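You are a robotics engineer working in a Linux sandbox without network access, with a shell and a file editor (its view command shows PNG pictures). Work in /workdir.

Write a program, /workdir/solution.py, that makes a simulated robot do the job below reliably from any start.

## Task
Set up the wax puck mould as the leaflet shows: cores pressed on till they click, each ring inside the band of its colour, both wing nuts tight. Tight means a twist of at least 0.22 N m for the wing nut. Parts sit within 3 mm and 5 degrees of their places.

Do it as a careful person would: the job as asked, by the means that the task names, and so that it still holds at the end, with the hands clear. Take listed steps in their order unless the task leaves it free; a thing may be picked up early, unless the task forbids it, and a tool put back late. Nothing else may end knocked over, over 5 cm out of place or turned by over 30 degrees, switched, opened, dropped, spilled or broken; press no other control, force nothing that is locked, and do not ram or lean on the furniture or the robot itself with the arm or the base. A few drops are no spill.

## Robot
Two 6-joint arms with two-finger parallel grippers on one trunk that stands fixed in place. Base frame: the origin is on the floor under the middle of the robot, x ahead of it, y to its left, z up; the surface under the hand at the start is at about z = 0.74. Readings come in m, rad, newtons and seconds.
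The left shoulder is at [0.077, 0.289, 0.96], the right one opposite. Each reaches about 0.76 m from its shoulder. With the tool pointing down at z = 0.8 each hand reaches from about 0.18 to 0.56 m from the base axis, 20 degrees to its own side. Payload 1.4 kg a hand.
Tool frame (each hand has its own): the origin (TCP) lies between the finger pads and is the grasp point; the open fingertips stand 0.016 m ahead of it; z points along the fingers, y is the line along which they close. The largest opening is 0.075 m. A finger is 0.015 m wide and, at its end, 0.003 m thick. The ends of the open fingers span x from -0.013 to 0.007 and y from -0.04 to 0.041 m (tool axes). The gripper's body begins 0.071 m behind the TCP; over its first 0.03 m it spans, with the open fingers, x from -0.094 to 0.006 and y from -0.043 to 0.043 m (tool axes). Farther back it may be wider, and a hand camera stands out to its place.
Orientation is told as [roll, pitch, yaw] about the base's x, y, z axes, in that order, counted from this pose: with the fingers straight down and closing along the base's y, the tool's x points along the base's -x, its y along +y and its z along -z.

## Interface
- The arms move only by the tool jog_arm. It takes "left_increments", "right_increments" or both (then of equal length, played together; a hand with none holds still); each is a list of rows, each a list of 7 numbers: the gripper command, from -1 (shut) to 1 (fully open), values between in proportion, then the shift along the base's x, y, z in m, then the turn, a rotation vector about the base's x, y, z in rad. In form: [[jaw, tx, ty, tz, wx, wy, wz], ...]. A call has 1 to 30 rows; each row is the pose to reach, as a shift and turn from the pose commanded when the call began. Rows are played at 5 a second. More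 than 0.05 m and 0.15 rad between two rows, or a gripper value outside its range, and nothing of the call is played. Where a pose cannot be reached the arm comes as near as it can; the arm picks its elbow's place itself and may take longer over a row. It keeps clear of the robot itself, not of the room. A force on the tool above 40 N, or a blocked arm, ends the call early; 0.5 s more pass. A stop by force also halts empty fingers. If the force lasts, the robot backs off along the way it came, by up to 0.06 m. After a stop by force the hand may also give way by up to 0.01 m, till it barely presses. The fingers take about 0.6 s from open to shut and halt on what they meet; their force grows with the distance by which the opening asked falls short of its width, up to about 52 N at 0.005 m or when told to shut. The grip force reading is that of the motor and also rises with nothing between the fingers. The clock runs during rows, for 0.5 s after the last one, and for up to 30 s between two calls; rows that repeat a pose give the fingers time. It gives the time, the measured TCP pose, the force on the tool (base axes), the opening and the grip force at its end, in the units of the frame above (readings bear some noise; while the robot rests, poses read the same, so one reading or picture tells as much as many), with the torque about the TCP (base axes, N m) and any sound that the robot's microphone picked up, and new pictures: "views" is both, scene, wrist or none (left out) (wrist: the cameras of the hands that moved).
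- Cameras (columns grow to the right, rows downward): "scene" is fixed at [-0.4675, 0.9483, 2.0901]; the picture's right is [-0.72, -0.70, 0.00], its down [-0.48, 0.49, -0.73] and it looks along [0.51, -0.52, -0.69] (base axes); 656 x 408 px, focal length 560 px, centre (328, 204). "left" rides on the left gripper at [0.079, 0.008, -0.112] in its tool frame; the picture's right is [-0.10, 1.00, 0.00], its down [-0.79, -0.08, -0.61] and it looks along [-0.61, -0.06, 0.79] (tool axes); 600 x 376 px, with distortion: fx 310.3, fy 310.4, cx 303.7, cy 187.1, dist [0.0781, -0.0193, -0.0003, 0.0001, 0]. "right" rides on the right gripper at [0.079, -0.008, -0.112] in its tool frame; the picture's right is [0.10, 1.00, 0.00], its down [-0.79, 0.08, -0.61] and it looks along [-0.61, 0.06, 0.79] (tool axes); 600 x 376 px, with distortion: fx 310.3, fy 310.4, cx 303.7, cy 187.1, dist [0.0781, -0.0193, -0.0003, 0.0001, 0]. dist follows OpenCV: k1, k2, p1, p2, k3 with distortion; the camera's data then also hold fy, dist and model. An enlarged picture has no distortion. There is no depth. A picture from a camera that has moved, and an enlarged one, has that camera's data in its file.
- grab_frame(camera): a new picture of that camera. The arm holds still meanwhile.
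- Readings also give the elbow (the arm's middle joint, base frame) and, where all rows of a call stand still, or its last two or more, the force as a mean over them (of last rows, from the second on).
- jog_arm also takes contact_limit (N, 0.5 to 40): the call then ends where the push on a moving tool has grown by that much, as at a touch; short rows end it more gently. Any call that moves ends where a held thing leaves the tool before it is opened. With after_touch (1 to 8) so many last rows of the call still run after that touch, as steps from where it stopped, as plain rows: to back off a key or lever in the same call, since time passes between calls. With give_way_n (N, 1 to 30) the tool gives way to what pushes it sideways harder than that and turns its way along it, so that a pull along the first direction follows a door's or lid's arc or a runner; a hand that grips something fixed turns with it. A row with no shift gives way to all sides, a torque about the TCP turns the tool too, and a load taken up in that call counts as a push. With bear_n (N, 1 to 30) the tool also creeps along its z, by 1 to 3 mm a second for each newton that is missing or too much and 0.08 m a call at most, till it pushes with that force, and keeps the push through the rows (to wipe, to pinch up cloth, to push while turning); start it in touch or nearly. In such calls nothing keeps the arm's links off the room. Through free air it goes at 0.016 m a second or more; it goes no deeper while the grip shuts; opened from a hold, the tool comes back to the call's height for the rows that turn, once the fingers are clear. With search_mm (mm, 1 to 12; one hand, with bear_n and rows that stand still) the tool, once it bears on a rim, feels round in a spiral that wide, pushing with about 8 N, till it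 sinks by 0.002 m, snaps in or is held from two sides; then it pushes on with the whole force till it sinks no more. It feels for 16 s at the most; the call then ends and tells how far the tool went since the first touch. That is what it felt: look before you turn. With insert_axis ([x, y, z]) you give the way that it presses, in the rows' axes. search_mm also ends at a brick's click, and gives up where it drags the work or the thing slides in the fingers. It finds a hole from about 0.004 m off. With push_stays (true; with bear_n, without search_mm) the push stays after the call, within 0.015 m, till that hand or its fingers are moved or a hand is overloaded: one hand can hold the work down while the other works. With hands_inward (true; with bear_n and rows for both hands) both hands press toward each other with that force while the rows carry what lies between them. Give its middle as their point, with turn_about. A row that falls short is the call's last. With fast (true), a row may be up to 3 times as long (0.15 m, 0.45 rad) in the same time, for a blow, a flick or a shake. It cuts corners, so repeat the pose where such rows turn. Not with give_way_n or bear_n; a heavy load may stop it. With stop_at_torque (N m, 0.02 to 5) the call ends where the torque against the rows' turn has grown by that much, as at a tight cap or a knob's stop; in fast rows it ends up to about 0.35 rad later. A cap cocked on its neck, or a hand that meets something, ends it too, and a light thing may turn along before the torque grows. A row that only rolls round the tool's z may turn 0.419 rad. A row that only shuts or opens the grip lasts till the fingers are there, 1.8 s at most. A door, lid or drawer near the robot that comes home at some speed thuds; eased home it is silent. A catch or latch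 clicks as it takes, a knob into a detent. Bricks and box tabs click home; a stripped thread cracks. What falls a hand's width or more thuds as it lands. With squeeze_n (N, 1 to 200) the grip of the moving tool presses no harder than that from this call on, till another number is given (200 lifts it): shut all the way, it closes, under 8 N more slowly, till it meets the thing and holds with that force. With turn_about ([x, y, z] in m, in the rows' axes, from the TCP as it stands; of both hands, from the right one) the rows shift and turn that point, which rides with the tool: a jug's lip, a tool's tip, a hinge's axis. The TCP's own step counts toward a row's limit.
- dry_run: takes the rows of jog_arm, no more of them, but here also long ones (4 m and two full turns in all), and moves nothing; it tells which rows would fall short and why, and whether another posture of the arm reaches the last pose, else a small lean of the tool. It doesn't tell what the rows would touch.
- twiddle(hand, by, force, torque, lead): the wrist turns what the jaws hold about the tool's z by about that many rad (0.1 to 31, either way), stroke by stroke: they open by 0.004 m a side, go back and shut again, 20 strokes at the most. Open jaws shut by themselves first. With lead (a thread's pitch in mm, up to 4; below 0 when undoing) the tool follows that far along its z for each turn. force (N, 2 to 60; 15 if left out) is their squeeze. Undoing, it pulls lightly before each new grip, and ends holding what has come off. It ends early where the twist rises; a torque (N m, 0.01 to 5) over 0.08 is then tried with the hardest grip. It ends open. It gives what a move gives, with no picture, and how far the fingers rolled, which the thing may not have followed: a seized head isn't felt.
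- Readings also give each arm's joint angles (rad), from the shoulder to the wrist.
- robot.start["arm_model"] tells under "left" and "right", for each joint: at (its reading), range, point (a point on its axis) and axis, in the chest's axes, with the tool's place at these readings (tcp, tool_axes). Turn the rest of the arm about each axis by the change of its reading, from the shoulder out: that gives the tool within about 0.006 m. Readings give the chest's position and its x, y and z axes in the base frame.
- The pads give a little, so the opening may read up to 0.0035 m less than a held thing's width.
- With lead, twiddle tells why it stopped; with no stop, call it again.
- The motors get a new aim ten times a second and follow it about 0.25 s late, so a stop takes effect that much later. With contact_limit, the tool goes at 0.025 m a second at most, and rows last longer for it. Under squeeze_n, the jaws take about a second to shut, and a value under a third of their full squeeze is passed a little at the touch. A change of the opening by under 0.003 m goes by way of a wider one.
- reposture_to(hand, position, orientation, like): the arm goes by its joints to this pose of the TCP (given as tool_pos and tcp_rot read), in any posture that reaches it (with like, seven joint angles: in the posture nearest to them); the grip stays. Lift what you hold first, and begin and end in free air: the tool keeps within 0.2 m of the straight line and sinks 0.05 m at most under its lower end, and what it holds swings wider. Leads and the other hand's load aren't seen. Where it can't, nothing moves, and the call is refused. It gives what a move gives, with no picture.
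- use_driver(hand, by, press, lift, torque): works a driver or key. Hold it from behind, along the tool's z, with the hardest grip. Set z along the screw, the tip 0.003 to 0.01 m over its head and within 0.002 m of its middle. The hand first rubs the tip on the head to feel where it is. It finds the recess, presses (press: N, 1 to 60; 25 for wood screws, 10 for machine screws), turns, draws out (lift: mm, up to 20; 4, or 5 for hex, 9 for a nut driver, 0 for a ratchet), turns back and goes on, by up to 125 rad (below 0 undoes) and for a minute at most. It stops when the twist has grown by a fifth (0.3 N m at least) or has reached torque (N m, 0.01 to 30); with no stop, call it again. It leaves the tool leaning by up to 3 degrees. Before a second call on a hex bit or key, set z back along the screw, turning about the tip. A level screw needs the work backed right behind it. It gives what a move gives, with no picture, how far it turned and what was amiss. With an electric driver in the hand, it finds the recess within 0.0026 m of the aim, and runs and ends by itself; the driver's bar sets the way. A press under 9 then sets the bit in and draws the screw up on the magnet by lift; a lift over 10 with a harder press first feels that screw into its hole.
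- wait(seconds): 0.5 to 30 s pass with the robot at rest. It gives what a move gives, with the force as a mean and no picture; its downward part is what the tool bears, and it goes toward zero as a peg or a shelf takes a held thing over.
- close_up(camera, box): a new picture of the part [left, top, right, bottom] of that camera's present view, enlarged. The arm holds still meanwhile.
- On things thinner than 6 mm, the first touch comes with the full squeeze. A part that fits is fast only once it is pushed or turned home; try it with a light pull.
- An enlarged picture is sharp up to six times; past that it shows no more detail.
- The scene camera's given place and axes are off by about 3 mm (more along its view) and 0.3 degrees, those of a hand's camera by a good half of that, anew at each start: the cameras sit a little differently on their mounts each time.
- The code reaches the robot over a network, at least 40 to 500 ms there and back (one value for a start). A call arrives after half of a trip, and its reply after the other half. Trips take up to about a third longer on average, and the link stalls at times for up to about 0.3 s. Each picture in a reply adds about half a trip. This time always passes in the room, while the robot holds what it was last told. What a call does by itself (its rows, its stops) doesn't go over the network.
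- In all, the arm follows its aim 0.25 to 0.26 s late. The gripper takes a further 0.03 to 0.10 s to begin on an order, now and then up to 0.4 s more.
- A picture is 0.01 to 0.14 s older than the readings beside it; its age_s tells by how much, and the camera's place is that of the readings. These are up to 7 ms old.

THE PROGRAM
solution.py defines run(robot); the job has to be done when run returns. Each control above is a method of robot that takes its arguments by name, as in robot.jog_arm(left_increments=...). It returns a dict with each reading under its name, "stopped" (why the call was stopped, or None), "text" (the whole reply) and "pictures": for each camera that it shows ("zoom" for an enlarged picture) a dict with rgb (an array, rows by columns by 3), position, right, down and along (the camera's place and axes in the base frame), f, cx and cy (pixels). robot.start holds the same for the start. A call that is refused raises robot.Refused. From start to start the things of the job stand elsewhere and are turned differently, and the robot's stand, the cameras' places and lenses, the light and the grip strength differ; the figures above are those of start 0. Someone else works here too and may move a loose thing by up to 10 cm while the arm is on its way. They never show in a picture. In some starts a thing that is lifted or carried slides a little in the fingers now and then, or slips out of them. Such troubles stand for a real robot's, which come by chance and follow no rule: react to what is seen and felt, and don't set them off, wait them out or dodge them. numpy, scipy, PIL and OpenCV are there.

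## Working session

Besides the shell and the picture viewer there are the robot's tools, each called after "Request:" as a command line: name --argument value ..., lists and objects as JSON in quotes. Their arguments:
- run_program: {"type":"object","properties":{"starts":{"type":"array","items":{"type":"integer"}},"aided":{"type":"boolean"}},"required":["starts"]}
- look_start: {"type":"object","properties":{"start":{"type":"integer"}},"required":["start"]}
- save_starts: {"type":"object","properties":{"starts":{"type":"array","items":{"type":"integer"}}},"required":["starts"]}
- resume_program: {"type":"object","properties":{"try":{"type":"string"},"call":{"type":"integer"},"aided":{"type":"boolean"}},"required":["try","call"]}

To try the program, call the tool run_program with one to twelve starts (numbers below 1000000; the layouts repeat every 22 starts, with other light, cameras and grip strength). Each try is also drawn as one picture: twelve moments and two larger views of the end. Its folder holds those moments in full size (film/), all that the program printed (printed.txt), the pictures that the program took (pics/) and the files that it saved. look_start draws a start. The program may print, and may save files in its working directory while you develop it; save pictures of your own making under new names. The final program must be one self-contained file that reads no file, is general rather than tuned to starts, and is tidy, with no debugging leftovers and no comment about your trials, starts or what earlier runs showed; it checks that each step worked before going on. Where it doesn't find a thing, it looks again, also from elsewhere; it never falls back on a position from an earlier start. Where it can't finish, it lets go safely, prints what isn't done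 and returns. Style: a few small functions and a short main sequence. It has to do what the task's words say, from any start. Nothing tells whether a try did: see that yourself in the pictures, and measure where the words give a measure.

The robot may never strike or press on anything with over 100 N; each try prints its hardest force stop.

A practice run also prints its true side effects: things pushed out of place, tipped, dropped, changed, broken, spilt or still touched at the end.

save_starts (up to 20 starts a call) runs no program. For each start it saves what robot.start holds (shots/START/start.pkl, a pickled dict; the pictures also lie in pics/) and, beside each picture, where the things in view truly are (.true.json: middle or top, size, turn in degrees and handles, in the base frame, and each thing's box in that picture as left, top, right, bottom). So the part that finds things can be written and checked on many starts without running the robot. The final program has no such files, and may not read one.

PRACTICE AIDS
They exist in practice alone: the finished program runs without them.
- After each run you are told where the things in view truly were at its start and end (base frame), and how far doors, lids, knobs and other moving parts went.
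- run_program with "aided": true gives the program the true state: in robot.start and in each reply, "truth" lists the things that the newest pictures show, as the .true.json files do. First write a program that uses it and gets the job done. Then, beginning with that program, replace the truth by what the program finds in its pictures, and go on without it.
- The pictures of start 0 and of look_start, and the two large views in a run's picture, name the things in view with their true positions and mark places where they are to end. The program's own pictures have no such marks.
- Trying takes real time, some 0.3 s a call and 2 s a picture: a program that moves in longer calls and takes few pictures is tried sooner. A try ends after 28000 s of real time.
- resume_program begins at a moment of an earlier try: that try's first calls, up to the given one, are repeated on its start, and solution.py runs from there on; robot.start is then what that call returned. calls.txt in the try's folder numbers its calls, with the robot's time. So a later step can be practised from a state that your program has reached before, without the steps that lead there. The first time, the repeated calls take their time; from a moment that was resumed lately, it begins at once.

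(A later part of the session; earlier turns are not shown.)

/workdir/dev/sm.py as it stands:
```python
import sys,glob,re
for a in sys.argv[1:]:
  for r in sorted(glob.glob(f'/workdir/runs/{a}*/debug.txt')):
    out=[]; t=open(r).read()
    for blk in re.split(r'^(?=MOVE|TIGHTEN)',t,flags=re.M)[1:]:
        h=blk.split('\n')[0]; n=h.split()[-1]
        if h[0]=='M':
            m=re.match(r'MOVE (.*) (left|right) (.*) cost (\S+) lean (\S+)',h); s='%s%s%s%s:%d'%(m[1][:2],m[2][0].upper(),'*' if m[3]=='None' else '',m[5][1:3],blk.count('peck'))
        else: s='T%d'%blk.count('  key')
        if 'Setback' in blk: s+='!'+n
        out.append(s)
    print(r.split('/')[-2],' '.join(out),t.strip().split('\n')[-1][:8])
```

```bash
cd /workdir; ls; wc -l src/*; cd dev; python3 sm.py 037
```

```text
dev
old
pics
runs
shots
solution.py
src
start0
  155 src/a_geo.py
  136 src/b_view.py
  180 src/c_parts.py
   93 src/c_sight.py
  153 src/d_arm.py
  181 src/e_plan.py
  179 src/f_find.py
  180 src/g_work.py
  122 src/h_nuts.py
   32 src/y_main.py
   53 src/z_dev.py
 1464 total
037_start121 diR.9:1 diR.9:1 diL.9:1 diL.7:1 coR.9:1 coR.8:1 coR.5:1 coR.7:1 orR.9:1 orL.7:1 teL.9:4 teR.5:0!#318 teR.5:2 clR.7:1 waL.7:1 waR.7:1 wiL.8:1 wiR.7:1 T22 T15 T0 cpu 172 
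037_start143 diR.9:1 diR.9:1 diL.9:1 diL.7:1 coR.9:1 coR.8:1 coR.5:1 coR.7:3 orR.9:2 orL.7:1 teL.9:1!#294 teR.9:0 teR.6:3 clR.7:6 waL.7:2 waR.7:0!#426 waR.7:1 wiL.8:1 wiR.7:2 T16 T14 T1 cpu 204 
037_start29 diR.5:1 diL.3:1 diL.2:1 diL.0:1 coR.6:2 coR.4:1 coR.4:1 coR.0:1 orL.5:4 orL.2:1 teL.5:3 teR.2:3 clR.0:3 waR.4:1 waR.0:1 wiR.2:1 wiR.0:1 T13 T13 T0 cpu 97 3
037_start30 diL.5:1 diL.4:2 diL.3:1 diL.0:1 coR.5:2 coR.5:2 coL.4:1 coR.3:2 orR.8:17 orL.7:6 teL.4:1 teL.3:1 clR.7:6 waL.4:1 waR.3:1 wiR.7:2 wiR.3:1 T13!#548 T8 T13 T0 cpu 146 
037_start31 diL.4:1 diR.4:1 diR.3:1 diR.2:1 coR.7:2!#150 coR.0:1 coR.4:1 coR.1:1 coR.0:1 orR.6:1 orL.5:0!#318 orL.6:6 teR.7:1 teL.6:3 clR.7:1 waR.5:1 waR.0:1 wiR.2:2 wiR.0:1 T13 T13 T0 cpu 330 
037_start34 waR*.5:0 diL.7:1 diR.7:1 diL.5:1 diR.4:2 coR.4:1 coR.4:2 coR.0:1 coR.1:2 orL.5:6 orR.4:3 teL.7:3 teR.5:2 clR.6:6 waR.4:1 waR.2:1 wiR.6:1 wiR.2:1 T14 T17 T0 cpu 119 
037_start38 diR.5:1 diL.4:1 diL.3:1 diL.0:0!#132 diL.2:1 coR.8:1 coR.6:1 coR.2:1 coR.1:3 orR.8:2 orL.6:2 teL.4:1 teR.0:2 clR.3:1 waL.3:3 waR.2:1 wiL.2:2 wiR.1:2 T13 T13 T0 cpu 128 
037_start67 diL.6:1 diL.4:3 diL.4:2 diL.2:1 coL.6:1 coR.6:1 coL.4:1 coL.2:2 orL.5:0!#264 orL.9:0!#294 orL.4:4 orL.4:2 teL.6:3 teL.2:1 clR.8:1 waL.7:1 waL.2:1 wiR.9:1 wiL.7:1 T13 T13 T2 cpu 246 
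037_start89 diL.6:1 diL.4:0!#77 diL.4:2 diL.0:1 diL.4:1 coL.6:1 coR.7:3 coL.4:1 coL.2:1 orL.4:3 orL.5:2 teL.6:1 teL.2:3 clR.8:9 waL.7:1 waL.2:1 wiR.9:1 wiL.7:4 T15 T13 T0 cpu 144 
```

```bash
cd /workdir; cat src/a_geo* src/b_view* src/c_parts*
```

```text
"""Sets up the wax puck mould: discs, cores, rings, clamp plate, washers, wing nuts."""
from contextlib import suppress
from dataclasses import dataclass, replace
from functools import lru_cache
from itertools import product
from typing import Callable

import cv2
import numpy as np
from scipy.ndimage import gaussian_filter1d, maximum_filter
from scipy.optimize import least_squares, linear_sum_assignment
from scipy.spatial.transform import Rotation

MM = 0.001
TABLE = 0.74
X, Y, Z = np.eye(3)
inv, norm = np.linalg.inv, np.linalg.norm


class Failed(Exception):
    """A step did not work."""


# ---------------------------------------------------------------- poses (4 x 4, stackable)

def shift(v):
    v = np.asarray(v, float)
    pose = np.tile(np.eye(4), v.shape[:-1] + (1, 1))
    pose[..., :3, 3] = v
    return pose


def up(height):
    return shift(np.multiply.outer(height, Z))


def turn(axis, angle=1.0):
    v = np.asarray(angle, float)[..., None] * axis
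    pose = shift(0 * v)
    pose[..., :3, :3] = Rotation.from_rotvec(v.reshape(-1, 3)).as_matrix().reshape(v.shape + (3,))
    return pose


def place_of(pose):
    return pose[..., :3, 3]


def yaw_of(pose):
    return np.arctan2(pose[..., 1, 0], pose[..., 0, 0])


def tilt_of(pose):
    return np.arccos(np.clip(pose[..., 2, 2], -1, 1))


def carried(pose, points):
    return points @ pose[..., :3, :3].swapaxes(-1, -2) + pose[..., None, :3, 3]


def nudged(pose, step):
    """The pose shifted by step[:3] and turned about its own origin by step[3:]."""
    return shift(place_of(pose) + step[..., :3]) @ turn(step[..., 3:]) @ shift(-place_of(pose)) @ pose


def step_between(start, end):
    spin = Rotation.from_matrix(end[..., :3, :3] @ start[..., :3, :3].swapaxes(-1, -2))
    return np.concatenate([place_of(end) - place_of(start), spin.as_rotvec()], -1)


def median_pose(poses):
    return nudged(poses[0], np.median(step_between(poses[0], np.array(poses)), 0))


def levelled(pose):
    return shift(place_of(pose)) @ turn(Z, yaw_of(pose))


def rested(pose):
    """The pose, set level if it nearly is."""
    return levelled(pose) if tilt_of(pose) < .08 else pose


def spun_like(pose, other):
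    """The pose, turned about its own z to face like the other."""
    return pose @ turn(Z, -yaw_of(inv(other) @ pose))


def wrapped(angle, period=2 * np.pi):
    return (angle + period / 2) % period - period / 2


def grid(*axes):
    return np.stack(np.meshgrid(*axes, indexing="ij"), -1).reshape(-1, len(axes))


def spread(half, step):
    return np.arange(-int(half / step), int(half / step) + 1) * step


# ---------------------------------------------------------------- the arms' geometry

AXES = np.array([Z, Y, Y, Y, X, Z])
LINKS = np.array([[.02, 0, 0], [0, 0, .264], [.245, 0, .06], [0, 0, -.074], [0, 0, 0], [-.044, 0, -.1663]])
DOWN = turn(Y, np.pi)
JOINT_RANGES = np.array([[-2.5, -1.5, -2, -3, -1.5, -2.05], [2.5, 2.05, 1.45, -.035, 1.5, 2.05]])
STIFFNESS = np.array([80, 80, 80, 10, 10, 10])
ELBOW_MARGIN = .007                # the readings of a fully stretched arm are unsteady
BACKLASH = np.array([.0017, 0, 0, 0, .0004, .0004])


def shoulder(side):
    return np.array([.06, .3 * side, .96])


def tool_pose(side, joints):
    pose = shift(shoulder(side))
    for k in range(6):
        pose = pose @ turn(AXES[k], joints[..., k]) @ shift(LINKS[k])
    return pose @ DOWN


def joints_for(side, pose):
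    """The joint angles for a tool pose, and how much farther the arm may still stretch."""
    flange = shift(-shoulder(side)) @ pose @ DOWN @ shift(-LINKS[5])
    wrist = place_of(flange)
    swing = np.arctan2(wrist[..., 1], wrist[..., 0])
    m = turn(Z, -swing) @ flange
    pitch = np.arctan2(m[..., 0, 2], m[..., 2, 2])
    out = norm(wrist[..., :2], axis=-1) - LINKS[0, 0] - LINKS[3, 2] * np.sin(pitch)
    up = wrist[..., 2] - LINKS[3, 2] * np.cos(pitch)
    upper, fore, span = norm(LINKS[1]), norm(LINKS[2]), np.hypot(out, up)
    bend = np.arccos(np.clip((span ** 2 - upper ** 2 - fore ** 2) / (2 * upper * fore), -1, 1))
    lift = np.arctan2(out, up) - np.arctan2(fore * np.sin(bend), upper + fore * np.cos(bend))
    elbow = bend - np.arctan2(LINKS[2, 0], LINKS[2, 2])
    return np.stack([swing, lift, elbow, pitch - lift - elbow, -np.arcsin(np.clip(m[..., 1, 2], -1, 1)),
                     np.arctan2(m[..., 1, 0], m[..., 1, 1])], -1), upper + fore - span - ELBOW_MARGIN


# How far off the readings may be: arm mount, joint zeros, sag under gravity.
ERROR_SIZES = np.r_[[.008] * 3, .02, .02, .002, [.03] * 6, .03, .05, .12]


def true_tool_pose(side, joints, error):
    pitches = np.cumsum(joints[..., 1:4], -1)
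    levers = np.sin(pitches + [0, 1.33, 0]) * [.42, .25, -.07]
    true = joints + error[6:12]
    true[..., 1:4] += error[12:15] * np.cumsum(levers[..., ::-1], -1)[..., ::-1]
    mount = shift(shoulder(side))
    return nudged(mount, error[:6]) @ inv(mount) @ tool_pose(side, true)


def hand_frame(yaw, lean):
    """The tool's axes when it faces along yaw, fingertips leaning ahead, and closes level."""
    return turn(Z, yaw) @ turn(Y, -np.asarray(lean)) @ DOWN


# ---------------------------------------------------------------- seeing

class View:
    """A picture with its lens and the camera's pose."""

    def __init__(self, picture):
        self.rgb = picture["rgb"].astype(np.float32)
        self.focal = np.array([picture["f"], picture.get("fy", picture["f"])])
        self.centre = np.array([picture["cx"], picture["cy"]]) - 0.5
        self.lens = picture.get("dist", [0] * 5)
        axes = np.array([picture["right"], picture["down"], picture["along"]]).T
        self.pose = shift(picture["position"]) @ turn(Rotation.from_matrix(axes).as_rotvec())
        self.size = np.array(self.rgb.shape[1::-1])

    def pixels(self, points):
        local = (points - place_of(self.pose)) @ self.pose[:3, :3]
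        flat = np.clip(local[..., :2] / np.maximum(local[..., 2:], 1e-4), -9, 9)
        r2 = np.minimum(flat[..., :1] ** 2 + flat[..., 1:] ** 2, 2)
        k1, k2, p1, p2, k3 = self.lens
        slant = np.array([p2, p1])
        bent = flat * (1 + r2 * (k1 + r2 * (k2 + r2 * k3)) + 2 * (flat @ slant)[..., None]) + r2 * slant
        return bent * self.focal + self.centre

    def shows(self, points):
        return (abs(self.pixels(points) / self.size - .5) < .5).all(-1)

    def pixel_size(self, point):
        return max((point - place_of(self.pose)) @ self.pose[:3, 2], .02) / self.focal[0]


def sample(image, pixels, outside=np.nan):
    flat = pixels.reshape(-1, 2).astype(np.float32)
    block = np.resize(flat, (len(flat) // 1024 + 1, 1024, 2))
    values = cv2.remap(image, block, None, cv2.INTER_LINEAR, borderValue=(outside,) * 4)
    return values.reshape((-1,) + image.shape[2:])[:len(flat)].reshape(pixels.shape[:-1] + image.shape[2:])


# An outline has a row for each edge point: place, direction, and the change of colour across it (0 if unknown).

def circle(radius, height, count=40, at=(0, 0), inward=(0, 0, 0)):
    angle = np.linspace(0, 2 * np.pi, count, endpoint=False)
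    out = np.c_[np.cos(angle), np.sin(angle), 0 * angle]
    return np.c_[out * radius + [*at, height], np.cross(Z, out), np.tile(inward, (count, 1))]


def line(start, end, count, leftward=(0, 0, 0)):
    along = np.subtract(end, start)
    points = start + along * (np.arange(count)[:, None] + .5) / count
    return np.c_[points, np.tile(along / norm(along), (count, 1)), np.tile(leftward, (count, 1))]


def drawn(view, pose, outline):
    """Where an outline falls in the picture, and the normals to it there."""
    at = view.pixels(carried(pose, outline[:, :3]))
    along = view.pixels(carried(pose, outline[:, :3] + 1e-4 * outline[:, 3:6])) - at
    return at, along[..., ::-1] * [1, -1] / (lengths(along)[..., None] + 1e-12)


def lengths(vectors):
    return np.sqrt(vectors ** 2 @ np.ones(vectors.shape[-1]))


def edge_strength(slope, colour):
    known = lengths(colour)
    signed = np.maximum((slope * colour) @ np.ones(3), 0) / np.maximum(known, 1e-6)
    return np.nan_to_num(np.where(known > 0, signed, lengths(slope)))


@lru_cache(4)
def gradients(view, blur):
    soft = cv2.GaussianBlur(view.rgb, (0, 0), blur)
    return [cv2.Sobel(soft, -1, *way, scale=2.5 * blur / 8) for way in ((1, 0), (0, 1))]


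def edge_scores(view, poses, outline, blur, contrast=12):
    """For each pose, how much of the outline lies on edges of the picture, from 0 to 1."""
    at, normal = drawn(view, poses, outline)
    across, down = (sample(gradient, at, 0) for gradient in gradients(view, round(blur, 1)))
    strength = edge_strength(across * normal[..., :1] + down * normal[..., 1:], outline[:, 6:])
    askew = lengths(across * normal[..., 1:] - down * normal[..., :1])
    strength = np.maximum(strength - askew, 0)
    return (strength / (strength + contrast)).mean(-1)


def nearest_edges(view, pose, outline, reach):
    """For each point of the outline, the distance (pixels) to the likeliest edge and that edge's weight."""
    at, normal = drawn(view, pose, outline)
    offsets = spread(reach + 4, .5)
    profile = sample(view.rgb, at[:, None] + offsets[:, None] * normal[:, None])
    strength = edge_strength(gaussian_filter1d(profile, 2, axis=1, order=1) * 7, outline[:, None, 6:])
    before, middle, after = strength[:, 4:-6], strength[:, 5:-5], strength[:, 6:-4]
    weight = (middle > before) * (middle >= after) * (before * after > 0) * middle ** 2 / (middle ** 2 + 15 ** 2)
    best = np.arange(len(at)), (weight * middle ** .3 * np.exp(-(offsets[5:-5] / reach) ** 2)).argmax(1)
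    fine = (after - before)[best] / np.maximum((2 * middle - before - after)[best], 1e-6) / 4
    return offsets[5:-5][best[1]] + np.clip(fine, -1, 1), weight[best]


def fit_pose(view, pose, outline, doubt, reach, expected=None):
    """Pulls an outline onto the picture's edges: the pose, the share that lies on edges, the information matrix."""
    expected = pose if expected is None else expected
    prior = np.diag(1 / np.square(doubt))
    for reach in np.geomspace(max(reach / view.pixel_size(place_of(pose)), 2), 1.5, 6):
        offsets, weight = nearest_edges(view, pose, outline, reach)
        at, normal = drawn(view, pose, outline)
        slopes = ((drawn(view, nudged(pose, 1e-5 * np.eye(6)), outline)[0] - at) * normal).sum(-1).T / 1e-5
        step, drift = np.zeros(6), step_between(expected, pose)
        for scale in np.geomspace(reach, reach / 3, 5):
            trust = weight / (1 + ((offsets - slopes @ step) / scale) ** 2) ** 2 / scale ** 2
            information = slopes.T @ (slopes * trust[:, None])
            step = np.linalg.solve(information + prior, slopes.T @ (trust * offsets) - prior @ drift)
        pose = nudged(pose, step)
    return pose, np.mean((abs(offsets - slopes @ step) < 1) * (weight > .2)), information


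def outline_of(edges, view, pose):
    return edges(place_of(inv(pose) @ view.pose))


def locate(view, guesses, edges, doubt):
    """Searches around a pose, or around several, for a thing's edges, then fits them; returns what fit_pose does."""
    guesses, doubt = guesses.reshape(-1, 4, 4), np.array(doubt)
    sight, size = place_of(guesses[0] - view.pose), view.pixel_size(place_of(guesses[0]))
    single = len(guesses) == 1
    step = max(doubt[0] / (5 if single else 2.5), 1.5 * size, .4 * MM)
    cells = grid(spread(2.5 * doubt[0], step), spread(2.5 * doubt[0], step), spread(2 * doubt[2], 1.9 * doubt[2]))
    steps = cells @ np.vstack([view.pose[:3, :2].T if doubt[0] <= doubt[2] else [X, Y], sight / norm(sight)])
    found = []
    for guess, spin in product(guesses, turn(Z, spread(min(2 * doubt[5], np.pi / 2) * single, .08))):
        poses = shift(steps) @ guess @ spin
        scores = edge_scores(view, poses, outline_of(edges, view, guess @ spin)[::2], max(step / size / 1.5, 1))
        scores -= .004 * ((steps / doubt[:3]) ** 2).sum(1)
        found.append((scores.max(), poses[scores.argmax()], guess))
    best = sorted(found, key=lambda row: -row[0])[:len(guesses) // 25 + 1]
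    fits = [fit_pose(view, pose, outline_of(edges, view, pose), doubt, 2 * step, guess) for _, pose, guess in best]
    return max(fits, key=lambda fit: fit[1])


# ---------------------------------------------------------------- the things
# A part's origin is the middle of its foot, the base's is the middle of its top.

BASE_TOP = TABLE + .014
PINS = {(.041, .04): "orange", (-.041, -.04): "orange", (.041, -.04): "teal", (-.041, .04): "teal"}
STUDS = [(.098, 0), (-.098, 0)]
DYES = {"orange": np.array([1, -.1, -.9]), "teal": np.array([-1, .5, .5])}
DARKER = -np.ones(3)


def lathed(eye, profile, at=(0, 0), count=64, creases=False):
    """The silhouette of a turned shape, given as (radius, height) corners in mm, and perhaps its near creases."""
    profile, eye = np.array(profile) * MM, eye - [*at, 0]
    around, edges = circle(1, 0, count)[:, :3] @ eye, []
    fronts = [(around - r0) * (z1 - z0) < (eye[2] - z0) * (r1 - r0) for (r0, z0), (r1, z1) in zip(profile, profile[1:])]
    for corner, before, after in zip(profile[1:], fronts, fronts[1:]):
        edges.append(circle(*corner, count, at)[(before != after) | (before & creases)])
    for (r0, z0), (r1, z1) in zip(profile, profile[1:]):
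        if z0 - z1 > 3 * MM:
            half = np.arccos(np.clip((r0 + (r1 - r0) * (eye[2] - z0) / (z1 - z0)) / norm(eye[:2]), -1, 1))
            for out in turn(Z, np.arctan2(eye[1], eye[0]) + np.array([-half, half]))[:, :3, 0]:
                edges.append(line(r0 * out + [*at, z0], r1 * out + [*at, z1], int((z0 - z1) / .0017)))
    return np.vstack(edges)


def band_edges(eye):
    return np.vstack([circle(radius, .0002, 48, at, sign * DYES[colour])
                      for at, colour in PINS.items() for radius, sign in ((.02845, -1), (.03293, 1))])


def disc_edges(eye):
    return np.vstack([circle(.01794, .009, inward=DARKER), circle(.01549, .009, inward=-DARKER),
                      lathed(eye, [(0, 9), (22.7, 9), (23.7, 8), (23.7, 1), (22.7, 0), (0, 0)])])


def core_edges(eye):
    return lathed(eye, [(0, 40), (6, 40), (6.5, 39.3), (7.5, 10), (7.5, .5), (7, 0), (0, 0)])


def ring_edges(eye):
    return lathed(eye, [(24.2, 9), (24.2, 30.2), (25, 31), (27.2, 31), (28, 30.2), (28, .8), (27.2, 0), (0, 0)])


def plate_edges(eye):
    corners = np.array([[.112, .07, .005], [-.112, .07, .005], [-.112, -.07, .005], [.112, -.07, .005]])
    return np.vstack([line(corners[k - 1], corners[k], 24, -DARKER) for k in range(4)]
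                     + [lathed(eye, [(30, .3), (17.37, .3), (17.37, 5), (30, 5)], at, 40) for at in PINS])


def washer_edges(eye):
    rim = lathed(eye, [(0, 5), (10.6, 5), (11, 4.6), (11, .4), (10.6, 0), (0, 0)], creases=True)
    hole = lathed(eye, [(9, 0), (5, 0), (4.6, .4), (4.6, 4.6), (5, 5), (9, 5)], count=40, creases=True)
    mouth = hole[:, :2] + eye[:2] / eye[2] * np.maximum(.0046 - hole[:, 2:3], 0)
    return np.vstack([rim, hole[norm(mouth, axis=1) < .00505]])


def wing_edges(eye, end):
    corners = np.insert([(8, 2.7), (15, 6.3), (18.8, 14.7), (19.1, 16.3), (18.5, 17.9), (17.2, 19), (15.5, 19.25),
                         (13.8, 18.5), (8, 12)], 1, 0, 1) * [end * MM, 0, MM]
    fronts = end * (np.cross(Y, np.diff(corners, axis=0)) * (eye - corners[1:])).sum(1) > 0
    return ([line(a + side * Y, b + side * Y, int(norm(b - a) / MM)) for a, b, front in zip(corners, corners[1:], fronts)
             for side in (.0016, -.0016) if front != (eye[1] / side > 1)]
            + [line(corner - MM * Y, corner + MM * Y, 8) for corner in corners[1:-1][fronts[1:] != fronts[:-1]]])


def nut_edges(eye):
    hub = lathed(eye, [(4.4, 8), (4.4, 10.7), (4.9, 11.2), (7.5, 11.2), (8, 10.7), (8, .5), (7.5, 0), (0, 0)])
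    return np.vstack([hub[abs(hub[:, 1]) > .002], *wing_edges(eye, 1), *wing_edges(eye, -1)])


def stud_edges(eye):
    """The top of a stud, with the origin in the middle of its end."""
    return np.vstack([circle(.00296, 0), lathed(eye, [(2.96, 0), (3.9, -1), (3.9, -11)], count=40)])


def finger_edges(eye):
    """The silhouette of the open fingers in their own hand's camera (tool frame)."""
    chains = ([(-51.3, 39.5, -38), (-30.8, 38.5, -12), (-11.8, 37.5, 9)], [(7, 37.6, 17.9), (7, 38.6, 17.9)],
              [(7, 39.9, 9), (7, 43.4, -12), (7, 48.9, -26), (7, 59.1, -50)])
    return np.vstack([line(*(np.array(ends) * [MM, side * MM, MM]), 10, -side * DARKER)
                      for side in (1, -1) for chain in chains for ends in zip(chain, chain[1:])])


@dataclass(eq=False)
class Kind:
    """A sort of thing."""
    name: str
    edges: Callable                # its outline as seen from a given point
    marks: list                    # circles (tint, radius, height, weight, middle) on which it shows or lacks a tint
    radius: float
    height: float
    width: float = 0               # between the pads
    tips: float = 0                # height of the fingertips over its foot
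    seat: float = 0                # height of its place over the base
    entry: float = 0               # height over that place at which it meets what guides it
    play: float = .5 * MM          # how far off it still slips on
    weight: float = 0
    squeeze: float = 40
    foot: float = TABLE
    oblong: bool = False
    topple: float = 2.1            # how far it may end tilted after a fall
    sure: float = .6               # the score of a sighting beyond doubt
    clear: float = .8              # the share of its outline that a close look should find
    bulk: list = None              # upright cylinders (x, y, radius, top) that enclose it

    @property
    def overlap(self):
        """How far the fingers go down beside it."""
        return max(self.height - self.tips, .012)

    def grasp(self, yaw, lean, short):
        """The tool's pose on the thing, with the lowest corner of the fingertips just behind its middle, or short of that."""
        behind = (np.clip(1.5 / np.tan(lean + 1e-6), 2, 7.5) * MM + short)[:, None]
        return turn(Z, yaw) @ shift(self.tips * Z - behind * X) @ hand_frame(0, lean) @ shift([-.0075, 0, -.016])

    def side_grasp(self, yaw, lean):
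        """The tool's pose on the thing when it lies on its side, with the fingertips' lowest corner past its axis."""
        corner = np.outer(np.sign(lean) * min(self.width / 2 - MM, .007), X) + max(.62 * self.height, .016) * Z
        from_corner = np.outer(.0075 * np.sign(lean) * np.clip(3 * np.cos(lean), -1, 1), X) - .016 * Z
        return turn(Z, yaw) @ shift(corner) @ hand_frame(0, lean) @ shift(from_corner)

    def floor(self, pose):
        """The height of its lowest point."""
        return pose[2, 3] + min(pose[2, 2], 0) * self.height - self.width / 2 * np.sin(tilt_of(pose))


def marks(tint, *circles, at=((0, 0),)):
    return [(tint, radius * MM, height * MM, weight, middle) for radius, height, weight in circles for middle in at]


def slab(top):
    return [(x, y, .05, top) for x in (-.077, 0, .077) for y in (-.037, .037)]


BASE = Kind("base", band_edges,
            [m for at, tint in PINS.items() for m in marks(tint, (30.7, 0, .4), (20, 0, -.2), (39, 0, -.2), at=[at])],
            .13, 0, foot=BASE_TOP, oblong=True,
            bulk=slab(0) + [(*at, .004, .019) for at in PINS] + [(*at, .008, .053) for at in STUDS])
DISC = Kind("disc", disc_edges, marks("brass", (21, 9, .5), (11, 9, .5), (33, 7, -.7)),
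            .024, .009, width=.047, tips=.0015, entry=.019, weight=1.3, foot=TABLE + .018)
CORE = Kind("core", core_edges, marks("light", (3, 40, .4), (3, 23, .4), (3, 8, .4), (30, 20, -1.2)),
            .0075, .04, width=.0145, tips=.014, seat=.009, entry=.01)
RINGS = {tint: Kind(f"{tint} ring", ring_edges, marks(tint, (26, 30, .5), (26, 8, .5), (48, 15, -1)),
                    .028, .031, width=.056, tips=.011, entry=.009, squeeze=30) for tint in DYES}
PLATE = Kind("clamp plate", plate_edges,
             marks("light", (25, 5, .2), (11, 5, -.4), at=PINS) + marks("light", (10, 5, .2), at=grid([-.098, .098], [-.055, .055])),
             .13, .033, width=.024, tips=.011, seat=.031, entry=.022, play=.0018, weight=4, squeeze=200, oblong=True,
             topple=.45, sure=.3, clear=.3, bulk=slab(.005) + [(0, 0, .012, .033)])
WASHER = Kind("washer", washer_edges, marks("light", (2.5, 4, -.7), (11, 2, -.7), (21, 2, 1.4)) + marks("brass", (6, 10, -2)),
              .011, .005, width=.022, tips=.0005, seat=.036, entry=.017, squeeze=30, topple=.5, sure=.45, clear=.55)
NUT = Kind("wing nut", nut_edges,
           marks("brass", (6, 10, .6), (27, 10, -1)) + marks("brass", (1, 14, .3), at=[(-.014, 0), (.014, 0)])
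           + marks("brass", (1, 10, -.3), at=[(0, -.017), (0, .017)]),
           .019, .02, width=.016, tips=.0005, seat=.0485, entry=.0045, oblong=True, topple=2.4, sure=.5, clear=.6)

# The leaflet's steps: each kind of part, and where on the base it goes.
SEATS = {DISC: list(PINS), CORE: list(PINS), **{RINGS[tint]: [at for at in PINS if PINS[at] == tint] for tint in DYES},
         PLATE: [(0, 0)], WASHER: STUDS, NUT: STUDS}


@dataclass(eq=False)
class Thing:
    kind: Kind
    pose: np.ndarray
    score: float = 0
    fallen: bool = False

    @property
    def middle(self):
        return place_of(self.pose @ up(self.kind.height / 2))

    @property
    def lying(self):
        return tilt_of(self.pose) > 1

    def bulk(self):
        shape = np.array(self.kind.bulk or [(0, 0, self.kind.radius, self.kind.height)])
        return np.c_[carried(self.pose, shape[:, [0, 1, 3]]), shape[:, 2]]
```

```bash
cd /workdir; cat src/c_sight* src/d_arm*
```

```text
@lru_cache(16)
def tints(view):
    """Maps of how brassy, orange, teal and light the picture is, with its colour cast taken out."""
    soft = cv2.GaussianBlur(view.rgb, (0, 0), 1) + 5
    hue, saturation, value = cv2.split(cv2.cvtColor(soft / np.median(soft[::4, ::4], (0, 1)), cv2.COLOR_RGB2HSV))

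    def near(middle, width, least):
        return np.exp(-np.square(((hue - middle) / width) ** 2)) * np.clip((saturation - least) / .15, 0, 1)
    return {"brass": near(45, 11, .35), "orange": near(19, 13, .2), "teal": near(180, 25, .15), "light": np.log(value)}


def likely_places(view, kind, foot):
    """The poses at a given height at which the picture's colours best suit a kind of thing, with their scores."""
    cell = 2 * MM if kind.radius < .1 else 4 * MM
    table = grid(np.arange(.16, .84, .02), spread(.76, .02), [foot])
    table = table[view.shows(table)]
    if not len(table):
        return []
    xs, ys = (np.arange(low - .02, high + .02, cell) for low, high in zip(table.min(0)[:2], table.max(0)))
    cells = grid(xs, ys, [foot]).reshape(len(xs), len(ys), 3)
    maps = tints(view)
    layers = {(tint, height): sample(maps[tint], view.pixels(cells + height * Z), 0)
              for tint, _, height, _, _ in kind.marks}
    yaws = np.arange(0, np.pi, 2 * cell / kind.radius) if kind.oblong else [0]
    scores = np.zeros((len(yaws), len(xs), len(ys)), np.float32)
    for score, yaw in zip(scores, yaws):
        for tint, radius, height, weight, at in kind.marks:
            for step in np.rint(carried(turn(Z, yaw), circle(radius, 0, 12, at)[:, :3]) / cell).astype(int):
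                score += weight / 12 * np.roll(layers[tint, height], -step[:2], (0, 1))
    best = scores.max(0) * view.shows(cells + kind.height / 2 * Z)
    peaks = np.argwhere((best > .4) & (best == maximum_filter(best, int(.03 / cell))))
    peaks = sorted(map(tuple, peaks), key=lambda peak: -best[peak])[:2 if kind.radius > .1 else 8]
    return [(best[peak], shift(cells[peak]) @ turn(Z, yaws[scores[(...,) + peak].argmax()])) for peak in peaks]


def scored(view, kind, tint, pose, share):
    return Thing(kind, pose, min(tint, 1) * share * edge_scores(view, pose, outline_of(kind.edges, view, pose), 1))


def sightings(view, kind, feet, doubt):
    """What may be things of a kind in a picture, standing at one of these heights, scored by colours and edges."""
    found = [scored(view, kind, tint, *locate(view, guess, kind.edges, doubt)[:2])
             for foot in feet for tint, guess in likely_places(view, kind, foot)]
    return likeliest(found, lambda point: view.pixels(point) * view.pixel_size(found[0].middle))


def unsteady(pose):
    return abs(np.sin(2 * tilt_of(pose))) > .25


def weighed(kind, pose, share, _):
    """A fit's pose and share, less something if the thing neither stands nor lies flat, or sinks into the table."""
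    sunk = max(TABLE - .004 - kind.floor(pose), 0)
    return pose, (share - .1 * unsteady(pose) - 10 * sunk) * (tilt_of(pose) < kind.topple + .1)


def tumbled(view, kind, pose):
    """Locates a thing near a pose, however it may be tilted; returns what weighed does."""
    middle, step = up(kind.height / 2), .0045 / max(kind.radius, kind.height / 2)
    tilts = grid(spread(kind.topple, step), spread(kind.topple, step), [0])
    spins = turn(tilts[norm(tilts, axis=1) < kind.topple])[:, None] @ turn(Z, spread(kind.oblong, 1) * 1.3 * step)
    guesses, fits = levelled(pose @ middle) @ spins @ inv(middle), []
    for some in unsteady(guesses), ~unsteady(guesses):
        rough = locate(view, guesses[some], kind.edges, doubt(6, 12, .15, .15))[0]
        for farther in np.outer(spread(.09, .02), place_of(rough @ middle - view.pose)):
            fits.append(weighed(kind, *locate(view, shift(farther) @ rough, kind.edges, doubt(1, 3, .1, .039))))
    return max(fits, key=lambda fit: fit[1])


def fallen_sightings(view, kind, known):
    """What may be things of a kind, other than the known ones, that lie anyhow and on anything."""
    def new(point):
        apart = [norm(view.pixels(point) - view.pixels(thing.middle)) * view.pixel_size(point) for thing in known]
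        return min(apart, default=1) > .015 and norm(abs(point[:2]) - shoulder(1)[:2]) < .7

    blob = replace(kind, marks=[(tint, radius, 0, weight, at) for tint, radius, _, weight, at in kind.marks])
    for level in {.009, max(kind.seat, .009)}:
        for tint, middle in likely_places(view, blob, BASE_TOP + level):
            if new(place_of(middle)):
                thing = scored(view, kind, tint + .15, *tumbled(view, kind, middle @ up(-kind.height / 2)))
                if new(thing.middle):
                    yield Thing(kind, rested(thing.pose), .65 * thing.score, True)


def likeliest(things, where=lambda point: point[:2]):
    """The convincing sightings, best first, with one left of those that lie together."""
    kept = []
    for thing in sorted(things, key=lambda thing: -thing.score):
        if all(norm(where(thing.middle) - where(other.middle)) > max(thing.kind.radius, .02) for other in kept):
            kept.append(thing)
    return [thing for thing in kept if thing.score > (.12 if thing.kind.radius > .1 else .2 if thing.fallen else .25)]


# ---------------------------------------------------------------- one arm

WIDE_OPEN = .075
TRAVEL_HEIGHT = TABLE + .14


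class Arm:
    """Moves one arm to true poses, by a model of how its readings are off."""

    def __init__(self, robot, name):
        self.robot, self.name, self.side = robot, name, 1 if name == "left" else -1
        self.reply, self.lash = robot.start, np.zeros(6)
        self.error = np.zeros(len(ERROR_SIZES))
        self.joints = joints_for(self.side, self.reading())[0]
        self.whole = View(robot.start["pictures"][name])
        self.mount = inv(self.reading()) @ self.whole.pose
        self.mounts_read = [self.mount]
        self.opening, self.aim, self.sound = WIDE_OPEN, None, ""
        self.tried = []            # where it has set out to grip since the last step was done

    def read(self, what):
        return np.array(self.reply[f"{self.name}_{what}"])

    def reading(self):
        spin = Rotation.from_euler("xyz", self.read("tcp_rot")).as_rotvec()
        return shift(self.read("tool_pos")) @ turn(spin) @ DOWN

    @property
    def pose(self):
        return true_tool_pose(self.side, self.joints + self.lash, self.error)

    @property
    def aimed(self):
        return self.joints if self.aim is None else self.aim

    def joints_to(self, pose):
        aim = pose
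        for _ in range(4):
            joints, slack = joints_for(self.side, aim)
            aim = pose @ inv(true_tool_pose(self.side, joints, self.error)) @ tool_pose(self.side, joints)
        return joints, slack

    def leeway(self, pose):
        """How far (m, or tenths of a rad) a pose lies inside the arm's reach and its joints' ranges."""
        joints, slack = self.joints_to(pose)
        return np.minimum(slack, np.minimum(joints - JOINT_RANGES[0], JOINT_RANGES[1] - joints).min(-1) / 10)

    def bearing(self, pose):
        return np.arctan2(*(place_of(pose) - shoulder(self.side))[1::-1])

    def station(self, pose):
        """The joint angles to aim at for a pose, drawn in if it is out of reach."""
        inward = min(self.joints_to(pose)[1] - MM, 0) * turn(Z, self.bearing(pose))[:3, 0]
        end = self.joints_to(shift(inward) @ pose)[0]
        return np.clip(end - np.clip(self.lash + 3 * (self.joints + self.lash - end), -BACKLASH, BACKLASH), *JOINT_RANGES)

    def strain(self, at, forces):
        """How far each soft joint's aim must lie beyond it for a point on the tool to push with these forces."""
        places = place_of(tool_pose(self.side, self.joints + 1e-5 * np.eye(7, 6)) @ at)
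        return forces @ (places[:6] - places[6]).T / 1e-5 / STIFFNESS

    def way(self, stations, pace, swing=.13):
        """Rows from the present aim through these joint angles, at most pace (m) and swing (rad) apart."""
        rows = [self.aimed]
        for end in stations:
            path = tool_pose(self.side, np.linspace(rows[-1], end, 11))
            steps = step_between(path[:-1], path[1:]) * 10
            count = int(max(norm(steps[:, :3], axis=1).max() / pace, norm(steps[:, 3:], axis=1).max() / swing)) + 1
            rows += list(np.linspace(rows[-1], end, count + 1)[1:])
        rows = np.array([rows[0], *rows, rows[-1], rows[-1]])
        return .28 * rows[:-2] + .44 * rows[1:-1] + .28 * rows[2:]      # eased, so that the soft arm doesn't swing

    def play(self, path, touching=False, **options):
        """Plays rows of joint angles. Out of touch, the next call makes up for what these fell short."""
        jaw = float(np.clip(2 * self.opening / WIDE_OPEN - 1, -1, 1))
        for part in np.split(path, range(30, len(path), 30)):
            rows = step_between(tool_pose(self.side, self.aimed), tool_pose(self.side, part)).tolist()
            self.reply = self.robot.jog_arm(**{f"{self.name}_increments": [[jaw, *row] for row in rows]}, **options)
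            before, self.joints = self.joints, joints_for(self.side, self.reading())[0]
            self.lash = np.clip(self.lash + before - self.joints, -BACKLASH, BACKLASH)
            self.sound = self.reply.get("heard") or self.sound
            self.aim = None if self.reply["stopped"] or "out of reach" in self.reply["text"] else part[-1]
            if self.reply["stopped"]:
                raise Failed(self.reply["stopped"])
        if not touching:
            self.aim = None

    def go(self, *poses, pace=.01):
        self.play(self.way(map(self.station, poses), pace))

    def travel(self, pose):
        """Goes up, across and down to a pose; if the arm is at full stretch on the way, it draws in and sets out anew."""
        for _ in range(3):
            ends = np.array([up(max(TRAVEL_HEIGHT - end[2, 3], 0)) @ end for end in (self.pose, pose)])
            path = true_tool_pose(self.side, np.linspace(*map(self.station, ends), 4), self.error)
            path[:, 2, 3] = np.linspace(*ends[:, 2, 3], 4)
            self.go(*path, *[pose] * int(pose[2, 3] < TRAVEL_HEIGHT), pace=.04)
            if "out of reach" not in self.reply["text"] or norm(place_of(self.pose - pose)) < .03:
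                return
            self.play(self.way([self.joints + [0, -.15, .15, 0, 0, 0]], .02))
        raise Failed(f"the {self.name} hand does not get where it should")

    def settle(self, pose, tolerance):
        for _ in range(4):
            miss = step_between(self.pose, pose)
            if norm(miss[:2]) > tolerance or abs(miss[2]) > 3 * tolerance or norm(miss[3:]) > .02:
                self.go(pose, pace=.007)

    def lower(self, pose):
        """Sinks to a pose from just over it, bit by bit as the joints' friction gives."""
        for _ in range(5):
            if (self.pose - pose)[2, 3] > MM:
                self.go(pose, pace=.005)

    def push(self, poses, downward, at=np.eye(4), pace=.005, sideways=(0,)):
        """Goes to a pose, or through several, and bears on it with each of these forces in turn."""
        forces = np.outer(downward, -Z) + np.outer(sideways, turn(Z, self.joints[0])[:3, 1])
        stations = [self.station(pose) for pose in poses.reshape(-1, 4, 4)]
        self.play(self.way(stations + self.strain(at, forces), pace), True)

    def grip(self, opening, squeeze=200):
        self.opening, self.sound = opening, ""
        self.play(np.array([self.aimed] * 2), True, squeeze_n=squeeze)

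    def holds(self, width):
        return self.opening == 0 and -.004 < self.read("finger_gap") - width < .002

    def park(self):
        rest = shift([.21, .48 * self.side, 1]) @ hand_frame(.8 * self.side, .1)
        if norm(step_between(self.pose, rest)[:3]) > .03:
            self.travel(rest)

    def look(self, box=None):
        """A picture from the hand's camera, or an enlarged part of it; its data also sharpen the joints' reading."""
        if box is None:
            view = View(self.robot.grab_frame(camera=self.name)["pictures"][self.name])
        else:
            view = View(self.robot.close_up(camera=self.name, box=box)["pictures"]["zoom"])
        self.mounts_read.append(inv(self.reading()) @ view.pose)
        self.joints = joints_for(self.side, view.pose @ inv(median_pose(self.mounts_read)))[0]
        view.pose = self.pose @ self.mount
        return view

    def look_at(self, point, radius):
        whole = self.whole
        whole.pose = self.pose @ self.mount
        half = max(radius / whole.pixel_size(point) / whole.size[1], 1 / 12) * whole.size
        if half[0] > .45 * whole.size[0]:
            return self.look()
        middle = np.clip(whole.pixels(point), half, whole.size - half)
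        return self.look([int(round(v)) for v in (*(middle - half), *(middle + half))])
```

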